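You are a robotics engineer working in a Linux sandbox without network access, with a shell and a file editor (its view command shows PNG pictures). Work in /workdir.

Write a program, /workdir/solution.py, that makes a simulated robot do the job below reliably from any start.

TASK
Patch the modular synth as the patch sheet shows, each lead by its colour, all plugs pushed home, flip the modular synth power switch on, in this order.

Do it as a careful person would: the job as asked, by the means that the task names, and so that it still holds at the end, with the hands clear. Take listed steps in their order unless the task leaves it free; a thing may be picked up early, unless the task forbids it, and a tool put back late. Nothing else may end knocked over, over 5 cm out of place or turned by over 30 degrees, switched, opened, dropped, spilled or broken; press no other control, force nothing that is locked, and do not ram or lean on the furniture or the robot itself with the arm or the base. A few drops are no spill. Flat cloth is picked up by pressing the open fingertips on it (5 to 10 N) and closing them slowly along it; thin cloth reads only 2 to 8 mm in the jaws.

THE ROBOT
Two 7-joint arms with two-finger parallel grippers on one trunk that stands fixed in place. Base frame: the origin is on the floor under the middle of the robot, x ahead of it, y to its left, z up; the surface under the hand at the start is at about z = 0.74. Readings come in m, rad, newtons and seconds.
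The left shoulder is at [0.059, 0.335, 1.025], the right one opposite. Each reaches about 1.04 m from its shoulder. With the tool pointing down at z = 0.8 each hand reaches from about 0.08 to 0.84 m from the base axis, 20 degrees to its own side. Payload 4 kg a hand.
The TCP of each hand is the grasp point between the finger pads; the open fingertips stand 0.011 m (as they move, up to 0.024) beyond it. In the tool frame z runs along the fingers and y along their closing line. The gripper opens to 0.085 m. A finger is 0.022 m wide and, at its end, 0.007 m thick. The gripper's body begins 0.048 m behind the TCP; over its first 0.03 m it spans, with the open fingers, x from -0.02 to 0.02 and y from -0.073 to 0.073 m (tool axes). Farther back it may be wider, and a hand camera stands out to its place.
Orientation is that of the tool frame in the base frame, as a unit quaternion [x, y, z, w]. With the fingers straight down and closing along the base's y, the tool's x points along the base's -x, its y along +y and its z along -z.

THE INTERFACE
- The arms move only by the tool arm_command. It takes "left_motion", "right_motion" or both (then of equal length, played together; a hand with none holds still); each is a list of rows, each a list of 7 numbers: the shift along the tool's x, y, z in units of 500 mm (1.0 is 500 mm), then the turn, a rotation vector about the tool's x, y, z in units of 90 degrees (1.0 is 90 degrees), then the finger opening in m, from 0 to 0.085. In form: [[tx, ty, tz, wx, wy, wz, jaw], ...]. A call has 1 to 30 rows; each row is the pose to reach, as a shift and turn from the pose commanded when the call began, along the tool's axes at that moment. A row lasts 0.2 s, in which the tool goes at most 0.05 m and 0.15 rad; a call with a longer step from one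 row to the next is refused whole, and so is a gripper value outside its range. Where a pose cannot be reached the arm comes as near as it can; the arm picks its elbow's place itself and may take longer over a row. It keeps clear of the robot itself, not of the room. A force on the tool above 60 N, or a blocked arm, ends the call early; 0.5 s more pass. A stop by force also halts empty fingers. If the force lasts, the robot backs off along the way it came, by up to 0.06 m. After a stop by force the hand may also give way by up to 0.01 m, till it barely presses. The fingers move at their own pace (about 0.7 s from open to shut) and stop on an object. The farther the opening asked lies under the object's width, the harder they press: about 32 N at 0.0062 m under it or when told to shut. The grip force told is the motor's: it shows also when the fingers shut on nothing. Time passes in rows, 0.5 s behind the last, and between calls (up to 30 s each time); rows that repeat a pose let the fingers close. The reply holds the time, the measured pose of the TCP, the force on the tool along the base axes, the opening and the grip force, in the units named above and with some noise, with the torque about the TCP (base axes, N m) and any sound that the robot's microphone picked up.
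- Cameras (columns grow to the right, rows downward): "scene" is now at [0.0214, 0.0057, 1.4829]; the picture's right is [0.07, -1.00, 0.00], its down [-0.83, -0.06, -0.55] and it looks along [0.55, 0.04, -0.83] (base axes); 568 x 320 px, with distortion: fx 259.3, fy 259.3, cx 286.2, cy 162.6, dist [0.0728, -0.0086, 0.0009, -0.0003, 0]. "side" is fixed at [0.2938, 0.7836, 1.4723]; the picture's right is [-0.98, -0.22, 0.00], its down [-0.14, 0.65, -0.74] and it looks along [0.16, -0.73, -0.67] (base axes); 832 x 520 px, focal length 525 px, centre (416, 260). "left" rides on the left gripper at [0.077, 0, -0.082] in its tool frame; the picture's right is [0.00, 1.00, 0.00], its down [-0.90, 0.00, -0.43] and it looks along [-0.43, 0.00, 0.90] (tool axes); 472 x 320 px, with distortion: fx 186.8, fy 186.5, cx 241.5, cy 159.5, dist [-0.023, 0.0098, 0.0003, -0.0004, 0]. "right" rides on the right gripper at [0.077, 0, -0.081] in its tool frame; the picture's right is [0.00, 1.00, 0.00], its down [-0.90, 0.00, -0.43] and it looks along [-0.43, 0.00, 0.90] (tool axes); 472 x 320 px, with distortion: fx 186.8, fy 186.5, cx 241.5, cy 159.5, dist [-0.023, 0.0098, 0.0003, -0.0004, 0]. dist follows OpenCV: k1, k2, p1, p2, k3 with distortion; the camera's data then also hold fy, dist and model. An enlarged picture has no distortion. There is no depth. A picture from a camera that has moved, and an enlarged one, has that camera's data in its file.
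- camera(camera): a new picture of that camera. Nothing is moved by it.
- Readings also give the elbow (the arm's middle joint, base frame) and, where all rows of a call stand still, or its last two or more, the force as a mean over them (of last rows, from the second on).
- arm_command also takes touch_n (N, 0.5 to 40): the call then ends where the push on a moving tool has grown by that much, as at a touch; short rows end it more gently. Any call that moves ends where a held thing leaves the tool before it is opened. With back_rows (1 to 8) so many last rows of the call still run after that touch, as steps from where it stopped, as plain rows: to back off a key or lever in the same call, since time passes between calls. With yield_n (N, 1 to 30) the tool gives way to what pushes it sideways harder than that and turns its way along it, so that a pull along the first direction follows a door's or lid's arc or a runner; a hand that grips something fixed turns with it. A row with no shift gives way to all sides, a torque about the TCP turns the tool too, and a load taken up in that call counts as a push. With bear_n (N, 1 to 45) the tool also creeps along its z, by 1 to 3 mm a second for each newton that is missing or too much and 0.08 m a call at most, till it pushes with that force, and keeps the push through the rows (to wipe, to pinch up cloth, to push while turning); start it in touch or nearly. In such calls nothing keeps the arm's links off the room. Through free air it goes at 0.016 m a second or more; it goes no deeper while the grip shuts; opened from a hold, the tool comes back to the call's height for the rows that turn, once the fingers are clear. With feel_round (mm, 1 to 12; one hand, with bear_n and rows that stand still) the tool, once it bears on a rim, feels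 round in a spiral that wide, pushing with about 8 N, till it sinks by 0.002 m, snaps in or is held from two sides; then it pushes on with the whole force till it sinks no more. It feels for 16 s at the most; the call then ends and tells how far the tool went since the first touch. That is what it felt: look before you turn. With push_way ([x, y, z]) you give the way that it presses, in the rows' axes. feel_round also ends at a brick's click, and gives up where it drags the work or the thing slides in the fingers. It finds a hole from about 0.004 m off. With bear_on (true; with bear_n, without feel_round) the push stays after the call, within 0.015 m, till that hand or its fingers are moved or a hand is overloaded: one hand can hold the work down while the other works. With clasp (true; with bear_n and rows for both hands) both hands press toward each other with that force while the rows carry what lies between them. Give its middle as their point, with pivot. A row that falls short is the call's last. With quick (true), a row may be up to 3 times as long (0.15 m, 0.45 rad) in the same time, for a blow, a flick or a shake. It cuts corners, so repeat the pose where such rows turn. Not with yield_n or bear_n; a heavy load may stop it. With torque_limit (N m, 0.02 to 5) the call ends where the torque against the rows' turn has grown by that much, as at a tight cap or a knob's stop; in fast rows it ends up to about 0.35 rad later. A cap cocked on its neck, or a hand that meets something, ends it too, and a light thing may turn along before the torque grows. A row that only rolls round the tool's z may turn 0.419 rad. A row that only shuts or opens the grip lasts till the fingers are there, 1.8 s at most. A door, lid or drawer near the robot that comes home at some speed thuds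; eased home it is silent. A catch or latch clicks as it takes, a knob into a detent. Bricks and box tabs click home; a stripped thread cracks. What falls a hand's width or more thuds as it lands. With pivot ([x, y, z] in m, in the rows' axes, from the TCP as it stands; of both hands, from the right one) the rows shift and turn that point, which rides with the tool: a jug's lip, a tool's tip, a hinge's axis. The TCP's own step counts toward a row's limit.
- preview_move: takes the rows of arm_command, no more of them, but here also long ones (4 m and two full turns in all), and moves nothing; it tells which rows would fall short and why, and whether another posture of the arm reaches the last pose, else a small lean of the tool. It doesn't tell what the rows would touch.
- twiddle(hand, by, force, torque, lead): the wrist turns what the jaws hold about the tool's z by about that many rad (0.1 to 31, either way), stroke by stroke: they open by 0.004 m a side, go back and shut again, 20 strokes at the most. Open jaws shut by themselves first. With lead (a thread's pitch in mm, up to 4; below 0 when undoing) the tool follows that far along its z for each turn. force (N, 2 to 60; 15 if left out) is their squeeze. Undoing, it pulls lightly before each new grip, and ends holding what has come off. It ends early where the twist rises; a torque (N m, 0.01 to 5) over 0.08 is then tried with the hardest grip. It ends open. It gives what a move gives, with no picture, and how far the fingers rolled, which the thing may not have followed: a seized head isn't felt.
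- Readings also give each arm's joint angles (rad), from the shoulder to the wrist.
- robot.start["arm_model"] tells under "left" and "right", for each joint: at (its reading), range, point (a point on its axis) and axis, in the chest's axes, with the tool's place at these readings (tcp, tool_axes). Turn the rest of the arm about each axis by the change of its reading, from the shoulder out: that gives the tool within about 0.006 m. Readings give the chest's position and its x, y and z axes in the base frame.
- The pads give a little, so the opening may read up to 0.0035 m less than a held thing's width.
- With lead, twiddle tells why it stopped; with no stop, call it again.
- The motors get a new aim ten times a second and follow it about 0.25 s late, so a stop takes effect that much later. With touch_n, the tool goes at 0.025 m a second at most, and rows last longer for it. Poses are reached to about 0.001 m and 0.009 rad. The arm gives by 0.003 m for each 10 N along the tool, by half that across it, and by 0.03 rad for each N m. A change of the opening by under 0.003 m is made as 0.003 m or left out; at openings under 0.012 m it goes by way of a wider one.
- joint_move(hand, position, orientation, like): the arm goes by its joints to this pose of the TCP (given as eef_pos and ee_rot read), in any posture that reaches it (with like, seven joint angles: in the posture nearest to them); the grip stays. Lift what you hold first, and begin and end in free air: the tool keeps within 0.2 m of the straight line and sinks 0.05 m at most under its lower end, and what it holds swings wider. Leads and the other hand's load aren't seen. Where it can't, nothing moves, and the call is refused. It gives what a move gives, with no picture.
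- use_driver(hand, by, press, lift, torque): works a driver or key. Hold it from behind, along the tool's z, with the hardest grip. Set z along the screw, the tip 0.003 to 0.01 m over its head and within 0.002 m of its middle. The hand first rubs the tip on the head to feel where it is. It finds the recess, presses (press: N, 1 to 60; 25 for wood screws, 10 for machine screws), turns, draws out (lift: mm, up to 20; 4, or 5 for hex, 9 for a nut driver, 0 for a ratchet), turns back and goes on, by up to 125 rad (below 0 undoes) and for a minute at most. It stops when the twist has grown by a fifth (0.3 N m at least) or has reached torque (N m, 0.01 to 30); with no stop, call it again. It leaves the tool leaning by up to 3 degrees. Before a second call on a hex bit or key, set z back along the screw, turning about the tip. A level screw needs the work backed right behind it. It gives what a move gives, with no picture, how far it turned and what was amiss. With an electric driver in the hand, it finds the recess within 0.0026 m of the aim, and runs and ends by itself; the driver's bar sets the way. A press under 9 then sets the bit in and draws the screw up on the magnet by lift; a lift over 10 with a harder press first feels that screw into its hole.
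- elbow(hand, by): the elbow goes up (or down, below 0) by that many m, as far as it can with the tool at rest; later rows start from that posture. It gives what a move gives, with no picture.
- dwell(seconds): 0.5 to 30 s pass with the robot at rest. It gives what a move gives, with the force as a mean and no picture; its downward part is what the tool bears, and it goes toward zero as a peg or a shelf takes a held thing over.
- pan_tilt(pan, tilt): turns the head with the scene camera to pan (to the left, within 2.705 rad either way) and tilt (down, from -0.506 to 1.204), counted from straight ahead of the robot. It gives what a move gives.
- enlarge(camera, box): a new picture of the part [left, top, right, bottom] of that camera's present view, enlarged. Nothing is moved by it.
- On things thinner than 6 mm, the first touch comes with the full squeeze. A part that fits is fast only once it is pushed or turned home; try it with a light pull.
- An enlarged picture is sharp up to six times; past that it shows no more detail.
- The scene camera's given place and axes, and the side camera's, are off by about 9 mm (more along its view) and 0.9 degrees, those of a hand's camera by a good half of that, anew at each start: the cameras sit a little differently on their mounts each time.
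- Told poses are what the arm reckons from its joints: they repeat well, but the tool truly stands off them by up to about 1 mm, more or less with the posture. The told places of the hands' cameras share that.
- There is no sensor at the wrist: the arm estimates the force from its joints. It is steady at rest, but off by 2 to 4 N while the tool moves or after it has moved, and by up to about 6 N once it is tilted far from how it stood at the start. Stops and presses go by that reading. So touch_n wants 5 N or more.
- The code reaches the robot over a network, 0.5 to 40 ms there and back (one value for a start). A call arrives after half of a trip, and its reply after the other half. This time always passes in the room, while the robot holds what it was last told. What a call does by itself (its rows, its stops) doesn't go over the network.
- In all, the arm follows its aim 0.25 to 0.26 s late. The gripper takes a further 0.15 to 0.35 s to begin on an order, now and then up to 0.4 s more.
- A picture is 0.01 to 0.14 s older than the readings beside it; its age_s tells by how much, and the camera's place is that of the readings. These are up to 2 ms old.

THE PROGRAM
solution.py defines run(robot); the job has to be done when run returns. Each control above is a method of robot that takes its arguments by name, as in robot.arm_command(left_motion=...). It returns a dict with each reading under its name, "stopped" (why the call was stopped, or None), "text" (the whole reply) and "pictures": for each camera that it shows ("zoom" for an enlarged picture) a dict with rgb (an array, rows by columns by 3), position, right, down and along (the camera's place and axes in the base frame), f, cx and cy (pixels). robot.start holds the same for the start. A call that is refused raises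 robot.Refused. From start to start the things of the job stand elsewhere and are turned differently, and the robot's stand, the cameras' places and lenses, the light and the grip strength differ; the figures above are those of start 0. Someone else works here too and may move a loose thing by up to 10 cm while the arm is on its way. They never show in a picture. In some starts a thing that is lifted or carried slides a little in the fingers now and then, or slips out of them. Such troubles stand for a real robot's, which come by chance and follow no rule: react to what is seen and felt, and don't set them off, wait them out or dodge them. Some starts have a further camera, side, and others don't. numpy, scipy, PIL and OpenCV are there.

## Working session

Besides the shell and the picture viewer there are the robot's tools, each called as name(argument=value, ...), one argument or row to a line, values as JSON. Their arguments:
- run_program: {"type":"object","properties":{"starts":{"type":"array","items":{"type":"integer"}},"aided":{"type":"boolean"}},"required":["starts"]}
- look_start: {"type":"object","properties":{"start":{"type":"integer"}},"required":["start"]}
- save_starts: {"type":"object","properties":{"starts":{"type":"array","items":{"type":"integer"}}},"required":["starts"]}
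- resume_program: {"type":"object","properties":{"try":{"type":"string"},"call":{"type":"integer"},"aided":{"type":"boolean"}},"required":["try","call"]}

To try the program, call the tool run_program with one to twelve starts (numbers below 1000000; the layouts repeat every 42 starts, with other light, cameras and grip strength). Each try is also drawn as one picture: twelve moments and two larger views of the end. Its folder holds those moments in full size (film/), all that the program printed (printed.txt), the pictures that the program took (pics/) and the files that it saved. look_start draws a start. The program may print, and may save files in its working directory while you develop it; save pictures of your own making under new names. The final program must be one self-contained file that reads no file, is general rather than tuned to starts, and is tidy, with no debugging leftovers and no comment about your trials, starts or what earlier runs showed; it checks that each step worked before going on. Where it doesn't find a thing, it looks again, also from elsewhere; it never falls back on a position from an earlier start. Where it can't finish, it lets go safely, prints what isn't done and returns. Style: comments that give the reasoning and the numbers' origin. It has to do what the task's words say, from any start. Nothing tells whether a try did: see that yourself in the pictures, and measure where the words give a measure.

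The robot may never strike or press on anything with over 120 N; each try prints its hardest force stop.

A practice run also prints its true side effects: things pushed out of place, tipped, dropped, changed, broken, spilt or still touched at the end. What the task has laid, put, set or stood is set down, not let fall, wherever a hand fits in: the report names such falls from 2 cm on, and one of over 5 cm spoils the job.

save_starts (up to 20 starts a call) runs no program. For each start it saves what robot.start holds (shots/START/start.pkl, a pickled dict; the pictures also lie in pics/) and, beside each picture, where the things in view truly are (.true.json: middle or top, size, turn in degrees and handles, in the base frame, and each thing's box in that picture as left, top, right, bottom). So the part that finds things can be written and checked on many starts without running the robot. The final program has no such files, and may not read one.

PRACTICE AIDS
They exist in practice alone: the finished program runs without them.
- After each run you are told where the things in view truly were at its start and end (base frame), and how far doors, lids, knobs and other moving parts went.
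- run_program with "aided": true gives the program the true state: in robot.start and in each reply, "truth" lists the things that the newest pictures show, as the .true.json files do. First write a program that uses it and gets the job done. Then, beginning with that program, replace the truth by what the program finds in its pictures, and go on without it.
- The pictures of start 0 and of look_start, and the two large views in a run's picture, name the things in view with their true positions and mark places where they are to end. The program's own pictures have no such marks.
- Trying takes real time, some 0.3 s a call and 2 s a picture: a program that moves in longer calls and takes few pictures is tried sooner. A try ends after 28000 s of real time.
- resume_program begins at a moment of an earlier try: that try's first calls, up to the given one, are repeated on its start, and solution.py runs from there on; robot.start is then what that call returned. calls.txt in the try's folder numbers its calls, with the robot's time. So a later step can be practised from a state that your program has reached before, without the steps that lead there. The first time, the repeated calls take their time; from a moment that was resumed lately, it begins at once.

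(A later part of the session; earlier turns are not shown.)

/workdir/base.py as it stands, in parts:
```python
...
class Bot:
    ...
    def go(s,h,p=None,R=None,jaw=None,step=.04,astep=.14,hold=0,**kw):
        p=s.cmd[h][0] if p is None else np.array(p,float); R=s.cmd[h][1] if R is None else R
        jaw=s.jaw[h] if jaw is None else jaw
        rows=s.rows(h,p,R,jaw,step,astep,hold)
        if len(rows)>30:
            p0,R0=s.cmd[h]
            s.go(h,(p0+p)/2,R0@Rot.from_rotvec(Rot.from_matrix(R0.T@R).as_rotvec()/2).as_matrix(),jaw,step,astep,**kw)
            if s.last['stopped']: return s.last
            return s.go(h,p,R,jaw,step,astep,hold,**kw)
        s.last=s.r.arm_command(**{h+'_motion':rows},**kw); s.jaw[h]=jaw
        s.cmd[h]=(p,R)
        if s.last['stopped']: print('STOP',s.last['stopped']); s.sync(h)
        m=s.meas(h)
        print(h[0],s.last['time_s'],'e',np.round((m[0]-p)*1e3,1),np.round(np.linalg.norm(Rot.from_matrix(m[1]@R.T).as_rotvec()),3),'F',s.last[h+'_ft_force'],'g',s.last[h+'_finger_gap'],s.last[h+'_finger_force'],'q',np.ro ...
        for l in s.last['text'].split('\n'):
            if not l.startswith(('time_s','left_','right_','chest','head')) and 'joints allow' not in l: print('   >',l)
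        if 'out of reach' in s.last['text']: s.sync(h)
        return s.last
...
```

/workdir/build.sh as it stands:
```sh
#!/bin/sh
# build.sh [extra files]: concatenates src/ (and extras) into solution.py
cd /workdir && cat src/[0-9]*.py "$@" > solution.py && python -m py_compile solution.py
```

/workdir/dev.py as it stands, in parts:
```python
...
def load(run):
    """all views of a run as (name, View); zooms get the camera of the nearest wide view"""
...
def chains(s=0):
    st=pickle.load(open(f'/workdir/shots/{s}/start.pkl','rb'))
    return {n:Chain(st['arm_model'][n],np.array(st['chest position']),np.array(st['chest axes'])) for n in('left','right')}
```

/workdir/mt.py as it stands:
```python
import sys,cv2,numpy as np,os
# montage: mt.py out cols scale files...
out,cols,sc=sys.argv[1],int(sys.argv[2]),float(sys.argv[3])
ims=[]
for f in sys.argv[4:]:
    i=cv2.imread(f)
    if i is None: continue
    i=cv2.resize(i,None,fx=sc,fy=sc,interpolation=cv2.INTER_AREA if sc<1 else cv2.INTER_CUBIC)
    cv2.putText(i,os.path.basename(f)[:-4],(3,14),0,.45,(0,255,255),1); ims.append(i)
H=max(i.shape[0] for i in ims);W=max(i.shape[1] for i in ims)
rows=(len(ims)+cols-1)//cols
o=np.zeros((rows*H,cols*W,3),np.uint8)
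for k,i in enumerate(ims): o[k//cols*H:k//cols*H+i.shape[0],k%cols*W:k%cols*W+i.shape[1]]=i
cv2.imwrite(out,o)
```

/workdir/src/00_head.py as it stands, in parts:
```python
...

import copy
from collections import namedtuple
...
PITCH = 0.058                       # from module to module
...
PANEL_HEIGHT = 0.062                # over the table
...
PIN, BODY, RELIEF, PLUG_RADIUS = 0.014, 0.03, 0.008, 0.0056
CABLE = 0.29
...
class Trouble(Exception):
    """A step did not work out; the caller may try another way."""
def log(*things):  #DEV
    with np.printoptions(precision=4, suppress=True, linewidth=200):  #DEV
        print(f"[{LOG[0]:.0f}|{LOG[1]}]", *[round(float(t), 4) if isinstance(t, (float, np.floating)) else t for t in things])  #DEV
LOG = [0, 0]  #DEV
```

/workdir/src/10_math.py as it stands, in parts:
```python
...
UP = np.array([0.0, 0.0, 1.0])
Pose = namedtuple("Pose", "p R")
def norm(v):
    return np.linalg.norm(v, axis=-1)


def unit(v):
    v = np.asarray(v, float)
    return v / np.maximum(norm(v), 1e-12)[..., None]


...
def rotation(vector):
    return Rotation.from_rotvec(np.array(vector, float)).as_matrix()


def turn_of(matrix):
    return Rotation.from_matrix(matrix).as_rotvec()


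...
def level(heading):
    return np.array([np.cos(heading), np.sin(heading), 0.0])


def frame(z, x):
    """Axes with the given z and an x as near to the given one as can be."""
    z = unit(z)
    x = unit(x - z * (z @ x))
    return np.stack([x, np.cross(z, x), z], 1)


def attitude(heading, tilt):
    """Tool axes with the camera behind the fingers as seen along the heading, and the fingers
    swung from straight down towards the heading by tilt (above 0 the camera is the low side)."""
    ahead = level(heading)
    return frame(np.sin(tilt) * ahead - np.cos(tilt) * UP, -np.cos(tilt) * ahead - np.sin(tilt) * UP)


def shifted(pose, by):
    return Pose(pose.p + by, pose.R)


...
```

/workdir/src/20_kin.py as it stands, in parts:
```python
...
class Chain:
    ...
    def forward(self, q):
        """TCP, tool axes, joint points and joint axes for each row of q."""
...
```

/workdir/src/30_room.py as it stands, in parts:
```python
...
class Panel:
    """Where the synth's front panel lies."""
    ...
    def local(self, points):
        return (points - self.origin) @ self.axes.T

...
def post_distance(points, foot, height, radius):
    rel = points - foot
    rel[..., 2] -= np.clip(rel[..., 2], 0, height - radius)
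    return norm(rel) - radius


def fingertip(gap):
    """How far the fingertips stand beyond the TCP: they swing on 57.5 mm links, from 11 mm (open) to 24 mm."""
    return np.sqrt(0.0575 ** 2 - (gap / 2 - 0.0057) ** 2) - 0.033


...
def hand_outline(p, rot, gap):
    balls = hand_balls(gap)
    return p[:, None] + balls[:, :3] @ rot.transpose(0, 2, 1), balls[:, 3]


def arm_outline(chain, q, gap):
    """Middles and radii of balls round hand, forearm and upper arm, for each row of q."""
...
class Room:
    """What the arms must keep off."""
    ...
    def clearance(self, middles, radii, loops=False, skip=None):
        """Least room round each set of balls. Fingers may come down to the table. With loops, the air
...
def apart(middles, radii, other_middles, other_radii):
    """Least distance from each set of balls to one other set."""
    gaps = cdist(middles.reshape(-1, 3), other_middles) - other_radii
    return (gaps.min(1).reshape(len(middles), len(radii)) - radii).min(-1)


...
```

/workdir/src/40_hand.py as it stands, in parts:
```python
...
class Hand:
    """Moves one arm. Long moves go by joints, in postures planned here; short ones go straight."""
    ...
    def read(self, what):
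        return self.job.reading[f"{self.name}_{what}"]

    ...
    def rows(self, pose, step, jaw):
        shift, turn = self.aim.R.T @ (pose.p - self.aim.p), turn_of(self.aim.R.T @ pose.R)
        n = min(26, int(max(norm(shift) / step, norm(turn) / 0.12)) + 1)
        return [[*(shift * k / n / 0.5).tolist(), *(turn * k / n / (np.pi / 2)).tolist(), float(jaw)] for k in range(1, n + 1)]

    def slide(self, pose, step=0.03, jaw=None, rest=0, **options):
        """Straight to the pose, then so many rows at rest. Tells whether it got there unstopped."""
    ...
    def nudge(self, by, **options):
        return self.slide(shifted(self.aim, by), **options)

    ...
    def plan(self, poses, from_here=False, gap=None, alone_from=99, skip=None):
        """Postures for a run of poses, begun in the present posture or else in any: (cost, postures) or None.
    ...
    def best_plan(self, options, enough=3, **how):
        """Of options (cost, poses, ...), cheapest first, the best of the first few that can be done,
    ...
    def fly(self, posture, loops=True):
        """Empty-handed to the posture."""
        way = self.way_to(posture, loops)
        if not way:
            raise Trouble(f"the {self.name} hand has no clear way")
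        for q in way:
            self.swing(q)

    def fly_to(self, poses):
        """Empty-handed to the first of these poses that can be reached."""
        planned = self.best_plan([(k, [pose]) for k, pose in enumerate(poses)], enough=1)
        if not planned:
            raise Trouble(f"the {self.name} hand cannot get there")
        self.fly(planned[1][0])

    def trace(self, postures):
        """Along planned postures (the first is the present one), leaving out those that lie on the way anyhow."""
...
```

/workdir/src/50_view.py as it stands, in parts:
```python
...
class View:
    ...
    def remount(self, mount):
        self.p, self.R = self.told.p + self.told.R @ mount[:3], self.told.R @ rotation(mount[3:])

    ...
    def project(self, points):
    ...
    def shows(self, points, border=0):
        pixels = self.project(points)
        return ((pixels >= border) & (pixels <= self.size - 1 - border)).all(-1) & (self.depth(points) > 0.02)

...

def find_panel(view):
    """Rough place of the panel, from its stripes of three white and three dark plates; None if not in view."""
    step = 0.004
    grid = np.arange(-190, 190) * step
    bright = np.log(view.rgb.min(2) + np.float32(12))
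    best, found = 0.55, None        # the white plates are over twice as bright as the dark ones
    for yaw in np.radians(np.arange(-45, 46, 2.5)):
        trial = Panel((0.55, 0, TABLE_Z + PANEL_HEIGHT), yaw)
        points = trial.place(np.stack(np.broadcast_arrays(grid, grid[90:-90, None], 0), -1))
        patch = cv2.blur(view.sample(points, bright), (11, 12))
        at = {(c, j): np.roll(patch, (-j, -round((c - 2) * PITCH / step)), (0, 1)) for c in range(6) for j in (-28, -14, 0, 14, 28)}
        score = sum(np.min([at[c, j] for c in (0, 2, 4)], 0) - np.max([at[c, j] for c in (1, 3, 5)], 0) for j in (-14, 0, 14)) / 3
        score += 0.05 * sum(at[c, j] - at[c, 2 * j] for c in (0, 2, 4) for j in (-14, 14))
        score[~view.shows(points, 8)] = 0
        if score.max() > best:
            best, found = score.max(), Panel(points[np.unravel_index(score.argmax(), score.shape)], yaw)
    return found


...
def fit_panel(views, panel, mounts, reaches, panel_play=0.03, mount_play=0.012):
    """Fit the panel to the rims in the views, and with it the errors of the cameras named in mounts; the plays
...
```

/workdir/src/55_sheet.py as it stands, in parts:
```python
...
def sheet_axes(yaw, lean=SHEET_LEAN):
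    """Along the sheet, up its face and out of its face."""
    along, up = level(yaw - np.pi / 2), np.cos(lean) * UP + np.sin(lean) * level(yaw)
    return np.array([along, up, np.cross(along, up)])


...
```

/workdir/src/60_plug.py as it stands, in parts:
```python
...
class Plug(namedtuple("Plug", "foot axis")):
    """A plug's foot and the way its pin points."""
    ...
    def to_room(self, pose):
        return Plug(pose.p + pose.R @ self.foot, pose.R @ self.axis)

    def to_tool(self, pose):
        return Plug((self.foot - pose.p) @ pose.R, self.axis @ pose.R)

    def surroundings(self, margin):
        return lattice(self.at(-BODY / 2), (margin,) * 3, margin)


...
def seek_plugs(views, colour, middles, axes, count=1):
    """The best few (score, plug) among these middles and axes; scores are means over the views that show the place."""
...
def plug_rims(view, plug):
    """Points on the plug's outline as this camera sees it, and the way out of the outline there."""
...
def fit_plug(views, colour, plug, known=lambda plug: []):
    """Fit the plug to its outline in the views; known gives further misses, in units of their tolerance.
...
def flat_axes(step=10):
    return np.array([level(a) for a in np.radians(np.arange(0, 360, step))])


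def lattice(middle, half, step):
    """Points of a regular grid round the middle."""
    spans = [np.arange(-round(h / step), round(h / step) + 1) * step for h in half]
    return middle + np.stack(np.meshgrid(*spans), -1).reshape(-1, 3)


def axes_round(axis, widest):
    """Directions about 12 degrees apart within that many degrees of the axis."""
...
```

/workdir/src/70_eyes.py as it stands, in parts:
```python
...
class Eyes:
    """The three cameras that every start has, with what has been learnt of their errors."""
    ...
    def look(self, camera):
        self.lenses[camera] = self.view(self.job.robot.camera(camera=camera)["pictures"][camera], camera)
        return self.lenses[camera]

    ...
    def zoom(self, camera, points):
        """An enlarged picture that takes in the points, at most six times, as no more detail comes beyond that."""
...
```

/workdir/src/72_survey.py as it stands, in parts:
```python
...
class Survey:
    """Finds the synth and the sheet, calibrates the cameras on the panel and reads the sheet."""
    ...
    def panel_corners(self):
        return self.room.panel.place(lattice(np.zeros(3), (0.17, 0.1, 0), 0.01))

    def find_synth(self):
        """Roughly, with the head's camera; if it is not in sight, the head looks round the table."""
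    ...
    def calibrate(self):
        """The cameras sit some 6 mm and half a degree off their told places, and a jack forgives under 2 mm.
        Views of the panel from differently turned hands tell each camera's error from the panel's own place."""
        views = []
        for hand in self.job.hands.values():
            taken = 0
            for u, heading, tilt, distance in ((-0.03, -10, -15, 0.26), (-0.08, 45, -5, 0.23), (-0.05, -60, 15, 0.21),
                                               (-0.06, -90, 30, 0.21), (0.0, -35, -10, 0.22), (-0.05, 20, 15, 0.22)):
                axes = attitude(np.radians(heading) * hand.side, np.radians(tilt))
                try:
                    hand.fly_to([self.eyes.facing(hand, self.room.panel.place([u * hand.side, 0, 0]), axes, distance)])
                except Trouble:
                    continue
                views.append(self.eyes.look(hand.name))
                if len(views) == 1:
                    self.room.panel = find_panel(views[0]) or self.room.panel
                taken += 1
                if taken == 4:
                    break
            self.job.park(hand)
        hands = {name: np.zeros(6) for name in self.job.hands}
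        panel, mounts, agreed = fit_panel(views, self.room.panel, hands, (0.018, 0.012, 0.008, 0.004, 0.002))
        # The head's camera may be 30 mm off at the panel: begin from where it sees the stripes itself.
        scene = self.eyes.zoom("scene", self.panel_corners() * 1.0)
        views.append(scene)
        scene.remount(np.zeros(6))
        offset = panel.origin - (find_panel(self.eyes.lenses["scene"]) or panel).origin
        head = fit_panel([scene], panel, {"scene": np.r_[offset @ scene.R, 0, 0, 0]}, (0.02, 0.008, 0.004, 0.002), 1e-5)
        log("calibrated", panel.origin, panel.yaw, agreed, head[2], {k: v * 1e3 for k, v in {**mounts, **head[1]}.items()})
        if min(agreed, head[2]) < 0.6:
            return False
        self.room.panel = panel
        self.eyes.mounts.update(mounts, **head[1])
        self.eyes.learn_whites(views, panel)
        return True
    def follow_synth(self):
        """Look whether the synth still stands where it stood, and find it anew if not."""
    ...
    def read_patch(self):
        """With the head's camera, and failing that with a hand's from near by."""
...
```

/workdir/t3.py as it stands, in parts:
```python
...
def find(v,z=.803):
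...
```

```bash
cd /workdir && cat > src/75_grips.py <<'E'
# ---------------------------------------------------------------- grips

PAD = 0.011                     # half a finger's width
GRIP_ANGLE = np.radians(40)     # between tool and plug: with less the palm meets the cable, with more the camera the panel
JAW_NARROW = 0.022              # leaves 5 mm each side of a plug, and room for its neighbours


def grip_of(angle, depth, flipped=False):
    """A plug in tool axes, at that angle to the fingers, its pin on the camera's side unless flipped. The pads
    reach past its axis by depth and leave 8 mm of the body bare, so that they stay off the panel when it is home."""
    side, tip = -1 if flipped else 1, fingertip(2 * PLUG_RADIUS)
    sin, cos = np.sin(angle), np.cos(angle)
    axis, ahead = np.array([side * sin, 0, cos]), np.array([-side * cos, 0, sin])
    return Plug((tip * cos + PAD * sin + 0.008) * axis + (tip * sin + PAD * cos - depth) * ahead, axis)


def pose_for(plug, grip, ahead):
    """The tool's pose in which the grip is that plug, with the fingers coming at it along ahead."""
    axes = frame(plug.axis, ahead) @ frame(grip.axis, UP).T
    return Pose(plug.foot - axes @ grip.foot, axes)


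def fit_to_insert(grip):
    """Whether a plug held so can be pushed home, with camera and fingertips off the panel."""
    bare = (grip.foot - [PAD, 0, fingertip(2 * PLUG_RADIUS)]) @ grip.axis
    return 22 < np.degrees(np.arctan2(grip.axis[0], grip.axis[2])) < 48 and 0.003 < bare < 0.016


def hand_room(room, poses, gap, skip=None):
    """Least room round the hand alone at each of the poses."""
    return room.clearance(*hand_outline(np.array([p.p for p in poses]), np.array([p.R for p in poses]), gap), skip=skip)


def in_turns(hands, courses):
    """Shares two hands' courses out in turns, so that they keep apart and the lead between them stays slack.
    Gives [(hand, postures)] with the fewest turns, or None."""
    (middles_a, radii_a), (middles_b, radii_b) = (arm_outline(h.chain, q, h.gap) for h, q in zip(hands, courses))
    room = np.array([apart(middles_b, radii_b, middles, radii_a) for middles in middles_a])
    ends = []
    for hand, q in zip(hands, courses):
        p, rot = hand.chain.forward(q)[:2]
        ends.append(p + rot @ hand.held.at(-BODY))
    span = ends[0][:, None] - ends[1]
    # A level span needs 70 mm of the cable for its two bends, a hanging one has only one bend.
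    slack = np.maximum(CABLE - 0.07 + 0.15 * abs(span[..., 2]), norm(span[0, 0]) + 0.002) - norm(span)
    fine = (room > min(0.012, room[0, 0] - 0.002)) & (slack > 0)
    ways, queue = {(0, 0): []}, [(0, 0)]
    for here in queue:
        for k in (0, 1):
            there = list(here)
            while there[k] + 1 < fine.shape[k]:
                there[k] += 1
                if not fine[tuple(there)]:
                    break
                if tuple(there) not in ways:
                    ways[tuple(there)] = ways[here] + [(hands[k], courses[k][here[k]:there[k] + 1])]
                    queue.append(tuple(there))
    return ways.get((fine.shape[0] - 1, fine.shape[1] - 1))


E
cat > src/80_lead.py <<'E'
# ---------------------------------------------------------------- one lead

HOVER = PIN + 0.012     # height of a plug's foot over the jack while it is lined up
HANG = 0.43             # of the held plug over the panel, so that the other one dangles above the plugged leads


class Lead:
    """Brings one lead into its two jacks. One hand lifts it by a plug, the other catches the plug that then
    dangles, and each plugs its end in: a plug let go over the panel would land where no hand can take it."""

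    def __init__(self, job, colour, jacks):
        self.job, self.eyes, self.room, self.colour = job, job.eyes, job.room, colour
        self.jacks = dict(zip(job.hands.values(), sorted(jacks)))   # the left hand serves the left jack

    def heading(self, hand, degrees):
        """A level direction, so many degrees from straight onto the panel, coming from the hand's own side."""
        return level(self.room.panel.yaw - hand.side * np.radians(degrees))

    # -- seeing it

    def lying(self, view, near, half, count=1):
        """Plugs that lie flat on the table, as (score, plug)."""
        z = self.room.table + PLUG_RADIUS
        found = seek_plugs([view], self.colour, lattice(np.r_[near[:2], z], (*half, 0), 0.0025), flat_axes(), count)
        return [(score, fit_plug([view], self.colour, plug, lambda p: [(p.foot[2] - z) / 0.0003, p.axis[2] / 0.02])[0])
                for score, plug in found if score > 0.85]

    def in_air(self, cameras, near, half, axes, step=0.004):
        """The best plug in a box, from enlarged pictures of those cameras that look at it; None if there is none."""
        box = lattice(near, np.add(half, 0.03), 0.01)
        views = [self.eyes.zoom(camera, box) for camera in cameras if self.eyes.lens(camera).shows(near, 10)]
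        found = seek_plugs(views, self.colour, lattice(near, half, step), axes) if len(views) > 1 else []
        if not found or found[0][0] < 0.55:
            log("in_air none", len(views), found)
            return None
        plug, agree, unsure = fit_plug(views, self.colour, found[0][1])
        log("in_air", found[0][0], plug.foot, plug.axis, agree, unsure)
        shot(views, plug)  #DEV
        return plug if sorted(agree)[-2] >= 8 else None

    def in_hand(self, hand, views):
        """Measure the held plug. It lies in the plane between the pads, but may have slid or turned in it."""
        pose = hand.pose
        middles = pose.p + lattice(np.array([0, 0, 0.022]), (0.026, 0.002, 0.026), 0.002) @ pose.R.T
        found = seek_plugs(views, self.colour, middles, flat_axes(6)[:, [0, 2, 1]] @ pose.R.T)
        if not found:
            return None

        def between_pads(plug):
            return [plug.to_tool(pose).at(-BODY / 2)[1] / 0.0015, plug.to_tool(pose).axis[1] / 0.02]

        plug, agree, unsure = fit_plug(views, self.colour, found[0][1], between_pads)
        grip = plug.to_tool(pose)
        log("in_hand", hand.name, found[0][0], grip.foot * 1e3, np.degrees(np.arctan2(grip.axis[0], grip.axis[2])), grip.axis[1], agree, unsure * 1e3, hand.gap)
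        shot(views, plug)  #DEV
        return plug if unsure < 0.002 else None

    def check_grip(self, hand):
        around = hand.held.to_room(hand.pose).surroundings(0.035)
        plug = self.in_hand(hand, [self.eyes.zoom(camera, around) for camera in (hand.name, "scene")])
        if plug:
            hand.held = plug.to_tool(hand.pose)

    # -- taking it up

    def hang_pose(self, hand, grip, degrees, over=None):
        """The tool leans 15 degrees, so the cable leaves the plug towards the other hand and hangs on that side."""
        ahead, lean = self.heading(hand, degrees), np.arccos(grip.axis[2]) - np.radians(15)
        if over is None:
            over = np.mean([self.room.panel.jack(jack) for jack in self.jacks.values()], 0) - 0.07 * ahead
        foot = np.r_[over[:2], self.room.panel.origin[2] + HANG]
        return pose_for(Plug(foot, -np.cos(lean) * UP - np.sin(lean) * ahead), grip, np.cos(lean) * ahead - np.sin(lean) * UP)

    def pick_options(self, hand, plug):
        options = []
        for degrees, flipped in ((40, False), (65, False), (90, False), (90, True), (65, True)):
            grip = grip_of(np.radians(degrees), PLUG_RADIUS - 0.001, flipped)
            pose = pose_for(plug, grip, -UP)
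            room = hand_room(self.room, [pose], JAW_NARROW)[0]
            cost = 4 * (degrees != 40) + flipped + 100 * max(0, 0.012 - room) + 4 * max(0, -hand.side * plug.foot[1])
            poses = [shifted(pose, 0.09 * UP), pose, shifted(pose, 0.06 * UP),
                     self.hang_pose(hand, grip, 90, plug.foot), self.hang_pose(hand, grip, 90)]
            if room > 0.002:
                options.append((cost, poses, hand, plug, grip))
        return options

    def pick(self):
        plans = [hand.best_plan([option for plug in self.job.plugs[self.colour] for option in self.pick_options(hand, plug)],
                                gap=JAW_NARROW, alone_from=0) for hand in self.jacks]
        if not any(plans):
            raise Trouble("no hand can get at the lead")
        cost, postures, (_, poses, hand, plug, grip) = min(filter(None, plans), key=lambda plan: plan[0])
        log("pick", hand.name, cost, plug, grip.axis)
        self.job.park(hand.other)
        hand.grip(JAW_NARROW)
        hand.fly(postures[0])
        for height in (0.03, 0.012):
            found = self.lying(self.eyes.zoom(hand.name, plug.surroundings(0.05)), plug.at(-BODY / 2), (0.025, 0.025))
            log("lying", [(s, p.foot - plug.foot, p.axis) for s, p in found])
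            if not found or found[0][1].axis @ plug.axis < 0.95:
                raise Trouble("the plug is not where it was")
            plug = found[0][1]
            hand.slide(shifted(pose_for(plug, grip, -UP), height * UP))
        hand.nudge(-0.017 * UP, touch_n=5)
        log("touch", hand.pose.p - pose_for(plug, grip, -UP).p, self.job.reading["stopped"], hand.force)
        hand.nudge(0.0015 * UP)
        hand.grip(0)
        log("gap", hand.gap, hand.read("finger_force"))
        if not 0.0095 < hand.gap < 0.0135:
            raise Trouble("the fingers missed the plug")
        hand.held = grip
        hand.nudge(0.06 * UP, step=0.015)

    def hang(self, hand):
        options = [(abs(degrees - 90) / 30, [self.hang_pose(hand, hand.held, degrees, hand.pose.p), self.hang_pose(hand, hand.held, degrees)])
                   for degrees in (90, 70, 45, 20, 110)]
        planned = hand.best_plan(options, 2, from_here=True)
        if not planned:
            raise Trouble("the lead cannot be held up")
        hand.trace(planned[1])

    def catch(self, hand):
        holder = hand.other
        end = holder.held.to_room(holder.pose)
        near = end.at(-BODY) - 0.06 * end.axis * [1, 1, 0] - 0.26 * UP
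        plug = self.in_air(["scene", holder.name, hand.name], near, (0.08, 0.08, 0.06), axes_round(-UP, 45))
        if not plug:
            raise Trouble("the dangling plug is not to be seen")
        log("dangles", plug.at(-BODY / 2) - near)
        grip, options = grip_of(GRIP_ANGLE, 0.015), []
        goal = self.insertions(hand, grip)[0][1][-1]
        for degrees in (90, 70, 50, 30):
            pose = pose_for(plug, grip, self.heading(hand, degrees))
            options.append((abs(degrees - 75) / 30, [shifted(pose, -0.06 * pose.R[:, 2]), pose, shifted(goal, 0.14 * UP), goal], degrees))
        planned = hand.best_plan(options, gap=0.04, alone_from=2)
        if not planned:
            raise Trouble("the dangling plug cannot be reached")
        ahead = self.heading(hand, planned[2][2])
        log("catch", hand.name, planned[0], planned[2][2])
        hand.grip(0.04)
        hand.fly(planned[1][0])
        for _ in range(6):
            before, plug = plug, self.in_air(["scene", hand.name], plug.at(-BODY / 2), (0.024,) * 3, axes_round(-UP, 45), 0.003)
            if not plug:
                raise Trouble("the dangling plug is lost from sight")
            if norm(plug.foot - before.foot) < 0.002:
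                break
            self.job.call("dwell", seconds=1.0)
        pose = pose_for(plug, grip, ahead)
        hand.slide(shifted(pose, -0.04 * pose.R[:, 2]))
        hand.slide(pose, step=0.015)
        hand.grip(0)
        log("gap", hand.gap, hand.read("finger_force"))
        if not 0.0095 < hand.gap < 0.0135:
            raise Trouble("the fingers missed the dangling plug")
        hand.held = grip

    # -- plugging it in

    def insertions(self, hand, grip):
        """Options (cost, poses) to bring the held plug over the hand's jack, the clearest of other leads first."""
        panel, jack = self.room.panel, self.jacks[hand]
        options = []
        for degrees in range(-30, 91, 15):
            ahead = self.heading(hand, degrees)
            home = pose_for(Plug(panel.jack(jack), -UP), grip, ahead)
            if hand_room(self.room, [home], 2 * PLUG_RADIUS)[0] < -0.002:
                continue
            # A plugged lead stands up from its plug for some 90 mm before it bends over.
            middles, radii = hand_outline(home.p[None], home.R[None], JAW_NARROW)
            cables = [(post_distance(middles, panel.jack(other), 0.11, 0.003) - radii).min() for other in self.room.plugged]
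            cost = abs(degrees - 60) / 45 + sum(60 * max(0, 0.025 - room) for room in cables)
            hover = shifted(home, HOVER * UP)
            options.append((cost, [shifted(hover, 0.12 * UP - 0.03 * ahead), hover, home], ahead))
        return sorted(options, key=lambda option: option[0])

    def watch_posts(self, hand, worker_ahead):
        """Options (cost, poses) for the hand to look across the other's work, low, from in front of the case."""
        panel = self.room.panel
        jack = panel.jack(self.jacks[hand.other])
        target, u = jack + 0.02 * UP, panel.local(jack)[0]
        options = []
        for aside, v, w, degrees in itertools.product((0.1, 0.13, 0.16), (-0.105, -0.135), (0.09, 0.125), (90, 70)):
            ahead = self.heading(hand, degrees)
            pose = Pose(panel.place([u - hand.side * aside, v, w]), attitude(np.arctan2(ahead[1], ahead[0]), GRIP_ANGLE))
            lens = self.eyes.lens(hand.name, pose)
            sight, line = unit((target - lens.p) * [1, 1, 0]), np.linspace(lens.p, target, 40)
            hidden = sum(post_distance(line, panel.jack(other), 0.06, 0.007).min() < 0.004 for other in self.room.plugged)
            cost = (3 * hidden + 3 * (sight @ ahead > np.cos(np.radians(13))) + 4 * (sight @ worker_ahead) ** 2
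                    + 10 * norm(target - lens.p) + 10 * w)
            options.append((cost, [shifted(pose, (0.19 - w) * UP), pose]))
        return options

    def bring_both(self):
        """One plug to over its jack, the other hand to where it can watch. Gives the first hand."""
        for hand in sorted(self.jacks, key=lambda hand: self.jacks[hand][1]):
            for cost, poses, ahead in self.insertions(hand, hand.held)[:4]:
                if not hand.plan(poses, from_here=True, alone_from=0):
                    continue
                course = hand.plan(poses[:2], from_here=True, alone_from=0)[1]
                for _, post in sorted(self.watch_posts(hand.other, ahead), key=lambda option: option[0])[:10]:
                    watch = hand.other.plan(post, from_here=True, alone_from=0)
                    turns = watch and in_turns((hand, hand.other), (course, watch[1]))
                    if turns:
                        log("bring", hand.name, cost, ahead, self.room.panel.local(post[-1].p), [(h.name, len(q)) for h, q in turns])
                        for mover, postures in turns:
                            mover.trace(postures)
                        return hand
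        raise Trouble("the hands cannot bring the lead to its jacks")

    def bring_second(self, hand):
        options = self.insertions(hand, hand.held)
        planned = hand.best_plan(options, from_here=True, alone_from=0)
        if not planned:
            raise Trouble("the second plug cannot be brought to its jack")
        _, poses, ahead = planned[2]
        course = hand.plan(poses[:2], from_here=True, alone_from=0)[1]
        watch = hand.other.best_plan([(cost, post[1:]) for cost, post in self.watch_posts(hand.other, ahead)], from_here=True)
        log("second", hand.name, planned[0], ahead, watch and self.room.panel.local(watch[2][1][-1].p))
        if watch:
            hand.other.trace(watch[1])
        else:
            self.job.park(hand.other)
        hand.trace(course)

    def at_jack(self, hand, mounts):
        """The held plug as both hands' cameras show it. Their poses are set right on the panel itself,
        so that the arms' own errors of about 1 mm drop out."""
        around = hand.held.to_room(hand.pose).surroundings(0.03)
        views = []
        for camera in self.job.hands:
            if self.eyes.lens(camera).shows(around.mean(0), 10):
                if camera not in mounts:
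                    _, fitted, agreed = fit_panel([self.eyes.look(camera)], self.room.panel, {camera: self.eyes.mounts[camera]},
                                                  (0.004, 0.002), 1e-6, 0.002)
                    log("registered", camera, (fitted[camera] - self.eyes.mounts[camera]) * 1e3, agreed)
                    mounts[camera] = fitted[camera] if agreed > 0.3 else self.eyes.mounts[camera]
                views.append(self.eyes.zoom(camera, around))
                views[-1].remount(mounts[camera])
        plug = self.in_hand(hand, views)
        if plug:
            hand.held = plug.to_tool(hand.pose)
        return hand.held.to_room(hand.pose)

    def insert(self, hand):
        jack, mounts = self.room.panel.jack(self.jacks[hand]), {}
        for attempt in range(4):
            for _ in range(3):
                plug = self.at_jack(hand, mounts)
                goal = pose_for(Plug(jack + (PIN + 0.005) * UP, -UP), hand.held, hand.pose.R[:, 2])
                off = norm((plug.at(PIN) - jack)[:2]) + 0.03 * norm(plug.axis[:2])
                log("align", (plug.at(PIN) - jack) * 1e3, plug.axis)
                hand.slide(Pose(goal.p + hand.aim.p - hand.pose.p, goal.R @ hand.pose.R.T @ hand.aim.R), step=0.01)
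                if off < 0.002:
                    break
            top = hand.pose.p
            hand.nudge(-0.011 * UP, touch_n=7)
            log("enter", (hand.pose.p - top) * 1e3, self.job.reading["stopped"], hand.force)
            plug = self.at_jack(hand, mounts)
            log("entered", (plug.foot - jack) * 1e3, plug.axis)
            if plug.foot[2] - jack[2] < PIN - 0.0022:
                break
            hand.nudge(0.009 * UP)
        else:
            raise Trouble("the pin does not find the jack")
        for _ in range(12):
            hand.nudge(-0.003 * UP, step=0.0015, rest=2)
            text = self.job.reading["text"]
            log("push", (hand.pose.p - top) * 1e3, hand.force, hand.gap, hand.read("finger_force"), text[text.find("heard"):][:30] if "heard" in text else "")
            if "snap" in text or hand.pose.p[2] < top[2] - 0.024:
                break
        plug = self.at_jack(hand, mounts)
        log("pushed", (plug.foot - jack) * 1e3, plug.axis)
        hand.aim = hand.pose
        hand.nudge(0 * UP)
        hand.grip(JAW_NARROW)
        hand.held = None
        self.room.plugged[self.jacks[hand]] = self.colour
        hand.nudge(-0.07 * hand.aim.R[:, 2], step=0.02)

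    def patch(self):
        self.pick()
        holder = next(hand for hand in self.jacks if hand.held is not None)
        self.hang(holder)
        self.catch(holder.other)
        for hand in self.jacks:
            self.check_grip(hand)
        first = self.bring_both()
        self.insert(first)
        self.bring_second(first.other)
        self.insert(first.other)
        for hand in self.jacks:
            self.job.withdraw(hand)


E
cat > src/90_job.py <<'E'
# ---------------------------------------------------------------- the job

class Job:
    def __init__(self, robot):
        self.robot, self.reading, self.room = robot, robot.start, Room()
        self.hands = {name: Hand(self, name) for name in ("left", "right")}
        left, right = self.hands.values()
        left.other, right.other = right, left
        self.eyes = Eyes(self)
        self.survey = Survey(self)
        self.plugs = {}     # colour -> its plugs as last seen on the table

    def call(self, control, **arguments):
        self.reading = getattr(self.robot, control)(**arguments)
        LOG[0] = self.reading["time_s"]  #DEV
        return self.reading

    def park(self, hand):
        """Beside the synth and out of the head camera's way, turned as it will be to catch a plug."""
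        x, y = (0.42, 0.0) if self.room.panel is None else self.room.panel.place([0.04, -0.08, 0])[:2]
        place = np.array([np.clip(x, 0.36, 0.45), 0.6 * y + 0.33 * hand.side, 1.12])
        if norm(hand.pose.p - place) > 0.03:
            hand.fly_to([Pose(place, attitude(-hand.side * np.radians(degrees), np.radians(20))) for degrees in (80, 55, 20)])

    def withdraw(self, hand):
        """Up and back, out from between the leads."""
        rise = self.room.table + 0.27 - hand.pose.p[2]
        if rise > 0.01:
            hand.nudge(rise * (UP - 0.4 * hand.aim.R[:, 2] * [1, 1, 0]))

    def find_leads(self, colours):
        """Go over the table in enlarged pictures of the head's camera."""
        panel = self.room.panel
        self.plugs.update({colour: [] for colour in colours})
        found = {colour: [] for colour in colours}
        for u, v in itertools.product((-0.28, 0.05, 0.38), (-0.13, 0.15)):
            near = panel.place([u, v, -PANEL_HEIGHT])
            view = self.eyes.zoom("scene", lattice(near, (0.12, 0.2, 0), 0.04))
            for colour in colours:
                found[colour] += Lead(self, colour, ()).lying(view, near, (0.17, 0.24), 3)
        for colour in colours:
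            for score, plug in sorted(found[colour], key=lambda item: -item[0]):
                if len(self.plugs[colour]) < 2 and all(norm(plug.foot - other.foot) > 0.03 for other in self.plugs[colour]):
                    self.plugs[colour].append(plug)
                    log(colour, score, panel.local(plug.foot), plug.axis)

    def work(self):
        for hand in self.hands.values():
            self.park(hand)
        self.survey.find_synth()
        if not self.survey.calibrate():
            raise Trouble("the cameras could not be calibrated")
        patch = self.survey.read_patch()
        self.find_leads(patch)
        for colour in ["green", "blue", "purple", "red", "pink", "orange", "yellow"][:N_LEADS]:
            log("=====", colour)
            self.survey.follow_synth()
            Lead(self, colour, patch[colour]).patch()


def run(robot):
    job = Job(robot)
    try:
        job.work()
    except Trouble as trouble:
        print("not done:", trouble)
    job.eyes.look("scene")  #DEV
    job.eyes.zoom("scene", job.room.panel.place(lattice(np.zeros(3), (0.25, 0.15, 0.1), 0.05)))  #DEV
E
sed -i 's/^import copy/import copy\nimport itertools/' src/00_head.py
cat >> src/00_head.py <<'E'
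def shot(views, plug):  #DEV
    LOG[1] += 1  #DEV
    ims = []  #DEV
    for v in views:  #DEV
        im = v.rgb[..., ::-1].copy()  #DEV
        for p in v.project(np.vstack([plug_rims(v, plug)[0], plug.at(PIN)])):  #DEV
            cv2.circle(im, tuple(np.clip(np.round(p * 16), -9e4, 9e4).astype(int).tolist()), 14, (255, 255, 255), -1, cv2.LINE_AA, 4)  #DEV
        ims.append(im)  #DEV
    cv2.imwrite(f"fit{LOG[1]:03d}.jpg", np.hstack(ims))  #DEV
N_LEADS = 1  #DEV
E
./build.sh && echo ok
```

```text
ok
```

run_program(
  starts=[0],
)

```text
start 0: the program ran to its end; ended at 63 s after 32 calls; force stops 0; side effects: none; picture: runs/014_start0/film.png
truly, at the start (base frame, m): yellow patch lead middle [0.348, 0.236, 0.743]; yellow plug middle [0.354, 0.41, 0.746], turned -7.0 degrees; yellow plug middle [0.341, 0.063, 0.746], turned -7.0 degrees; blue patch lead middle [0.343, -0.208, 0.743]; blue plug middle [0.333, -0.035, 0.746], turned -1.0 degrees; blue plug middle [0.352, -0.382, 0.746], turned -1.0 degrees; green patch lead middle [0.404, 0.2, 0.743]; green plug middle [0.428, 0.372, 0.746], turned -13.0 degrees; green plug middle [0.378, 0.028, 0.746], turned -12.0 degrees; red patch lead middle [0.383, -0.216, 0.743]; red plug middle [0.377, -0.042, 0.746], turned -2.0 degrees; red plug middle [0.388, -0.389, 0.746], turned -2.0 degrees; purple patch lead middle [0.678, 0.185, 0.743]; purple plug middle [0.641, 0.355, 0.746], turned 4.0 degrees; purple plug middle [0.715, 0.014, 0.746], turned 8.0 degrees; orange patch lead middle [0.674, -0.24, 0.743]
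truly, at the end (base frame, m): yellow patch lead middle [0.348, 0.236, 0.743]; yellow plug middle [0.354, 0.41, 0.746], turned -7.0 degrees; yellow plug middle [0.341, 0.063, 0.746], turned -7.0 degrees; blue patch lead middle [0.343, -0.208, 0.743]; blue plug middle [0.333, -0.035, 0.746], turned -1.0 degrees; blue plug middle [0.352, -0.382, 0.746], turned -1.0 degrees; green patch lead middle [0.404, 0.2, 0.743]; green plug middle [0.428, 0.372, 0.746], turned -13.0 degrees; green plug middle [0.378, 0.028, 0.746], turned -12.0 degrees; red patch lead middle [0.383, -0.216, 0.743]; red plug middle [0.377, -0.042, 0.746], turned -2.0 degrees; red plug middle [0.388, -0.389, 0.746], turned -2.0 degrees; purple patch lead middle [0.678, 0.185, 0.743]; purple plug middle [0.641, 0.355, 0.746], turned 4.0 degrees; purple plug middle [0.715, 0.014, 0.746], turned 8.0 degrees; orange patch lead middle [0.674, -0.24, 0.743]
[61|0] calibrated [ 0.6583 -0.2434  0.8104] -0.2183 0.0722 0.1 {'left': array([  7.5996,  -1.5758, -15.7344, -27.1038, -31.8258, -19.1707]), 'right': array([-4.4482,  5.3142,  9.4636, 28.1449, 16.3265, -9.575 ]), 'scene': array([ 166.2126, -152.0908,  118.9422,   -2.0228,   12.0577,  -13.7794])}
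not done: the cameras could not be calibrated
```

```bash
cd /workdir && python mt.py v/a.png 4 0.6 $(ls runs/014_start0/pics/*.png | grep -v 000_ | head -12)
```

```text
(no output)
```

View /workdir/v/a.png

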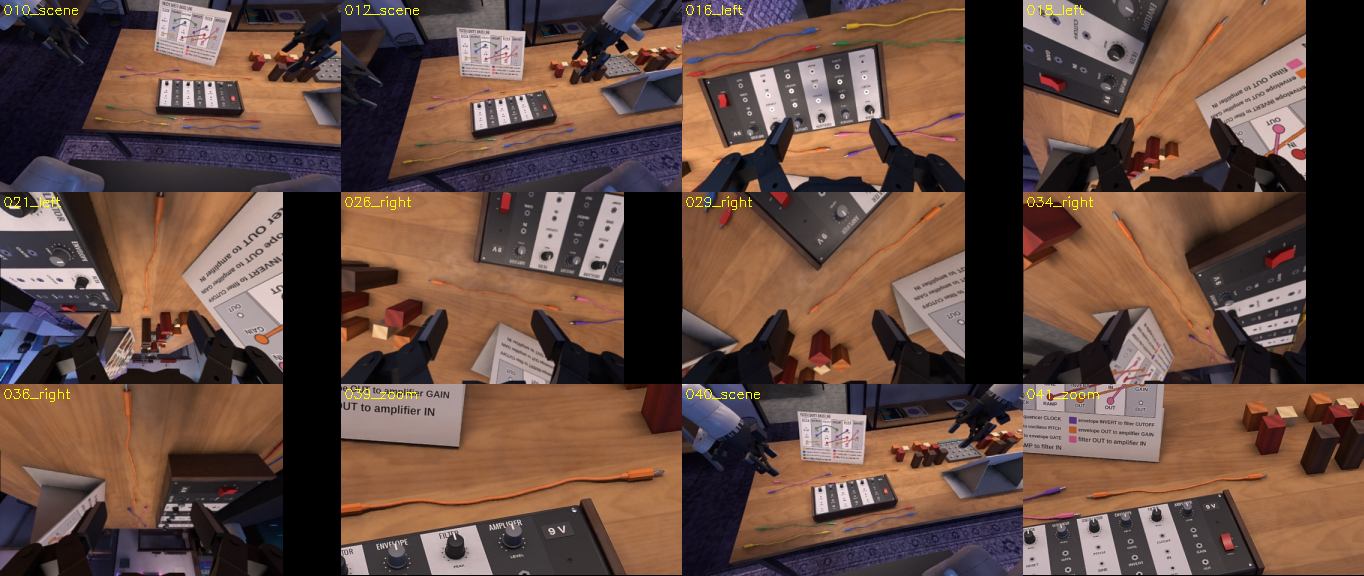

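```bash
cd /workdir && python - <<'E'
p='src/50_view.py'; s=open(p).read()
s=s.replace('''def find_panel(view):
    """Rough place of the panel, from its stripes of three white and three dark plates; None if not in view."""''','''def find_panel(view, near=None):
    """Rough place of the panel, from its stripes of three white and three dark plates; None if not in view.
    With near, only places within 50 mm and 8 degrees of that panel count."""''')
s=s.replace("    for yaw in np.radians(np.arange(-45, 46, 2.5)):\n","    for yaw in near.yaw + np.radians(np.arange(-8, 9, 2)) if near else np.radians(np.arange(-45, 46, 2.5)):\n")
s=s.replace("        score[~view.shows(points, 8)] = 0\n","""        for u in (-2 * PITCH, 3 * PITCH):
            score[~view.shows(points + u * trial.axes[0], 4)] = 0
        if near:
            score[norm(points - near.origin) > 0.05] = 0
""")
open(p,'w').write(s)
p='src/72_survey.py'; s=open(p).read()
s=s.replace("find_panel(views[0]) or","find_panel(views[0], self.room.panel) or").replace('find_panel(self.eyes.lenses["scene"]) or panel','find_panel(self.eyes.lenses["scene"], panel) or panel').replace("self.panel_corners() * 1.0","self.panel_corners()")
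s=s.replace("((-0.03, -10, -15, 0.26)","((0.0, -10, -15, 0.26)")
open(p,'w').write(s)
E
./build.sh; python - <<'E'
from dev import *
V=dict(load('014_start0')); P=find_panel(V['010_scene']); print(P.origin,P.yaw); Q=find_panel(V['016_left'],P); print(Q.origin,Q.yaw)
E
```

```text
[ 0.5081 -0.0499  0.802 ] 0.04363323129985824
[ 0.4954 -0.0407  0.802 ] -0.06108652381980154
```

run_program(
  starts=[0],
)

```text
start 0: the program ran to its end; ended at 74 s after 45 calls; force stops 0; side effects: none; picture: runs/015_start0/film.png
truly, at the start (base frame, m): yellow patch lead middle [0.348, 0.236, 0.743]; yellow plug middle [0.354, 0.41, 0.746], turned -7.0 degrees; yellow plug middle [0.341, 0.063, 0.746], turned -7.0 degrees; blue patch lead middle [0.343, -0.208, 0.743]; blue plug middle [0.333, -0.035, 0.746], turned -1.0 degrees; blue plug middle [0.352, -0.382, 0.746], turned -1.0 degrees; green patch lead middle [0.404, 0.2, 0.743]; green plug middle [0.428, 0.372, 0.746], turned -13.0 degrees; green plug middle [0.378, 0.028, 0.746], turned -12.0 degrees; red patch lead middle [0.383, -0.216, 0.743]; red plug middle [0.377, -0.042, 0.746], turned -2.0 degrees; red plug middle [0.388, -0.389, 0.746], turned -2.0 degrees; purple patch lead middle [0.678, 0.185, 0.743]; purple plug middle [0.641, 0.355, 0.746], turned 4.0 degrees; purple plug middle [0.715, 0.014, 0.746], turned 8.0 degrees; orange patch lead middle [0.674, -0.24, 0.743]
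truly, at the end (base frame, m): yellow patch lead middle [0.348, 0.236, 0.743]; yellow plug middle [0.354, 0.41, 0.746], turned -7.0 degrees; yellow plug middle [0.341, 0.063, 0.746], turned -7.0 degrees; blue patch lead middle [0.343, -0.208, 0.743]; blue plug middle [0.333, -0.035, 0.746], turned -1.0 degrees; blue plug middle [0.352, -0.382, 0.746], turned -1.0 degrees; green patch lead middle [0.404, 0.2, 0.743]; green plug middle [0.428, 0.372, 0.746], turned -13.0 degrees; green plug middle [0.378, 0.028, 0.746], turned -12.0 degrees; red patch lead middle [0.383, -0.216, 0.743]; red plug middle [0.377, -0.042, 0.746], turned -2.0 degrees; red plug middle [0.388, -0.389, 0.746], turned -2.0 degrees; purple patch lead middle [0.678, 0.185, 0.743]; purple plug middle [0.641, 0.355, 0.746], turned 4.0 degrees; purple plug middle [0.715, 0.014, 0.746], turned 8.0 degrees; orange patch lead middle [0.674, -0.24, 0.743]
[68|0] calibrated [ 0.4996 -0.0476  0.8011] 0.0177 0.9332 0.9946 {'left': array([ -5.1416,  -2.133 ,  -6.832 ,   3.5954,  -0.9002, -10.4028]), 'right': array([-2.9383, -0.1546,  5.795 ,  0.6946,  3.2681, -6.967 ]), 'scene': array([ 0.6747,  7.8378, 11.0521,  3.5579,  0.0875, 13.3461])}
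[68|0] yellow 1.1995 [-0.1049 -0.1572 -0.0564] [-0.002  -1.     -0.0012]
[68|0] yellow 1.1936 [-0.4677 -0.14   -0.0564] [0.0559 0.9984 0.0002]
[68|0] green 1.2 [-0.0703 -0.1224 -0.0564] [-0.1394 -0.9902  0.0004]
[68|0] green 1.2 [-0.4275 -0.0651 -0.0564] [ 0.1438  0.9896 -0.0005]
[68|0] blue 1.1975 [ 0.3389 -0.1529 -0.0564] [ 0.0725 -0.9974  0.0008]
[68|0] blue 0.9966 [-0.0223 -0.1675 -0.0564] [-0.0444  0.999   0.0008]
[68|0] red 1.1999 [-0.016  -0.1232 -0.0564] [-0.0197  0.9998 -0.0011]
[68|0] red 1.193 [ 0.3476 -0.1176 -0.0564] [ 0.0345 -0.9994 -0.0012]
[68|0] purple 1.2 [-0.4077  0.1462 -0.0564] [-0.1293  0.9916 -0.0004]
[68|0] purple 1.2 [-0.0514  0.2204 -0.0564] [ 0.2489 -0.9685  0.0008]
[68|0] orange 1.1988 [ 0.0134  0.1835 -0.0564] [ 0.069   0.9976 -0.0012]
[68|0] orange 1.1946 [ 0.3769  0.16   -0.0564] [-0.0681 -0.9977 -0.0001]
[68|0] pink 1.2 [-0.3862  0.2241 -0.0564] [ 0.2817  0.9595 -0.0011]
[68|0] pink 1.1984 [-0.0312  0.1449 -0.0564] [ 0.0423 -0.9991  0.0006]
[68|0] ===== green
[68|0] synth [-0.0001  0.      0.    ] 1.0
not done: no hand can get at the lead
```

```bash
cd /workdir && cat > fake.py <<'E'
from dev import *
class Fake:
    """kinematic stand-in"""
    class Refused(Exception): pass
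    def __init__(s,n):
        s.start=pickle.load(open(f'/workdir/shots/{n}/start.pkl','rb')); s.r=dict(s.start); s.C=chains(n); s.t=0; s.n=0
    def set(s,h,q):
        p,R=(a[0] for a in s.C[h].forward(q[None])[:2]); s.t+=.5+3*abs(q-s.r[h+'_joint angles']).max(); s.n+=1
        s.r=dict(s.r); s.r.update({h+'_joint angles':q,h+'_eef_pos':p,h+'_ee_rot':Rotation.from_matrix(R).as_quat(),'time_s':s.t,'stopped':None,'text':'snap'}); return s.r
    def joint_move(s,hand,position,orientation,like): return s.set(hand,np.array(like))
    def arm_command(s,left_motion=None,right_motion=None,**k):
        h='left' if left_motion else 'right'; rows=left_motion or right_motion; c=s.C[h]; q=np.array(s.r[h+'_joint angles'],float)
        p,R=(a[0] for a in c.forward(q[None])[:2]); short=False
        for row in rows:
            g=Pose(p+R@np.array(row[:3])*.5,R@rotation(np.array(row[3:6])*np.pi/2))
            for _ in range(6):
                pp,rot,pts,ax=(a[0] for a in c.forward(q[None])); miss=np.r_[g.p-pp,turn_of(g.R@rot.T)]
                J=np.c_[np.cross(ax,pp-pts),ax]; q=np.clip(q+J@np.linalg.solve(J.T@J+1e-4*np.eye(6),miss),c.low,c.high)
        if norm(miss)>.003: print('   short',h,miss,q)
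        s.set(h,q); s.r[h+'_finger_gap']=max(rows[-1][6],.0112); return s.r
    def dwell(s,seconds): return s.r
E
cat > t13.py <<'E'
from fake import *
j=Job(Fake(0)); P=j.room.panel=Panel((.4996,-.0476,.8011),.0177); j.room.sheet=(np.array([.814,-.015,.742]),sheet_axes(-.1))
for h in j.hands.values(): j.park(h)
L=Lead(j,'green',[(1,0),(3,0)]); h=j.hands['left']
pl=Plug(P.place([-0.4275,-0.0651,-0.0564]),unit([.1438,.9896,0]))
for o in L.pick_options(h,pl):
    print(o[0],[(len(h.chain.postures(p)),round(hand_room(j.room,[p],.022)[0],3)) for p in o[1]],[bool(h.plan(o[1][:k],gap=.022,alone_from=0)) for k in range(2,6)])
print([(p.p,p.R[:,2]) for p in o[1]])
E
python t13.py
```

```text
0 [(50, np.float64(0.114)), (48, np.float64(0.024)), (50, np.float64(0.084)), (0, np.float64(0.348)), (0, np.float64(0.374))] [True, True, False, False]
4 [(72, np.float64(0.114)), (64, np.float64(0.024)), (68, np.float64(0.084)), (0, np.float64(0.345)), (0, np.float64(0.374))] [True, True, False, False]
4 [(75, np.float64(0.111)), (69, np.float64(0.021)), (73, np.float64(0.081)), (0, np.float64(0.338)), (0, np.float64(0.373))] [True, True, False, False]
5 [(75, np.float64(0.111)), (69, np.float64(0.021)), (73, np.float64(0.081)), (0, np.float64(0.338)), (0, np.float64(0.373))] [True, True, False, False]
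5 [(72, np.float64(0.114)), (63, np.float64(0.024)), (68, np.float64(0.084)), (0, np.float64(0.345)), (0, np.float64(0.374))] [True, True, False, False]
[(array([0.4229, 0.3507, 0.857 ]), array([ 0.0608,  0.4182, -0.9063])), (array([0.4229, 0.3507, 0.767 ]), array([ 0.0608,  0.4182, -0.9063])), (array([0.4229, 0.3507, 0.827 ]), array([ 0.0608,  0.4182, -0.9063])), (array([0.4271, 0.3713, 1.2664]), array([ 0.0046, -0.2588, -0.9659])), (array([0.5105, 0.0152, 1.2664]), array([ 0.0046, -0.2588, -0.9659]))]
```

```bash
cd /workdir && python - <<'E'
from dev import *
c=chains()['left']
print('rows: x,y ; cols: heading(-90,-60,-30) x tilt(0,15,30,40): top z with >=6 postures')
for x,y in [(.25,.3),(.37,-.2),(.37,.1),(.37,.45),(.5,-.15),(.5,.1),(.5,.4),(.62,-.15),(.62,.2),(.62,.45),(.8,.3)]:
    o=''
    for h in(-90,-60,-30):
        for t in(0,15,30,40):
            zz=[z for z in np.arange(1.0,1.41,.025) if len(c.postures(Pose(np.array([x,y,z]),attitude(np.radians(h),np.radians(t)))))>=8]
            o+=f' {max(zz,default=0):.2f}'
        o+=' |'
    print((x,y),o)
E
```

```text
rows: x,y ; cols: heading(-90,-60,-30) x tilt(0,15,30,40): top z with >=6 postures
(0.25, 0.3)  1.22 1.25 1.30 1.32 | 1.22 1.27 1.35 1.40 | 1.22 1.30 1.37 1.40 |
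(0.37, -0.2)  1.10 1.20 1.30 1.35 | 1.10 1.22 1.32 1.37 | 1.10 1.20 1.30 1.35 |
(0.37, 0.1)  1.22 1.27 1.35 1.40 | 1.22 1.30 1.40 1.40 | 1.22 1.30 1.40 1.40 |
(0.37, 0.45)  1.22 1.22 1.20 1.20 | 1.22 1.25 1.30 1.32 | 1.22 1.30 1.37 1.40 |
(0.5, -0.15)  1.05 1.15 1.22 1.30 | 1.05 1.17 1.27 1.35 | 1.05 1.17 1.27 1.35 |
(0.5, 0.1)  1.17 1.25 1.30 1.35 | 1.17 1.27 1.35 1.40 | 1.17 1.27 1.37 1.40 |
(0.5, 0.4)  1.20 1.20 1.20 1.22 | 1.20 1.25 1.30 1.35 | 1.20 1.30 1.37 1.40 |
(0.62, -0.15)  0.00 0.00 1.10 1.15 | 0.00 1.02 1.17 1.25 | 0.00 1.02 1.17 1.27 |
(0.62, 0.2)  1.12 1.15 1.20 1.22 | 1.12 1.20 1.30 1.35 | 1.12 1.25 1.35 1.40 |
(0.62, 0.45)  1.12 1.10 1.10 1.07 | 1.12 1.17 1.22 1.25 | 1.12 1.22 1.30 1.35 |
(0.8, 0.3)  0.00 0.00 0.00 0.00 | 0.00 0.00 1.05 1.10 | 0.00 1.00 1.15 1.22 |
```

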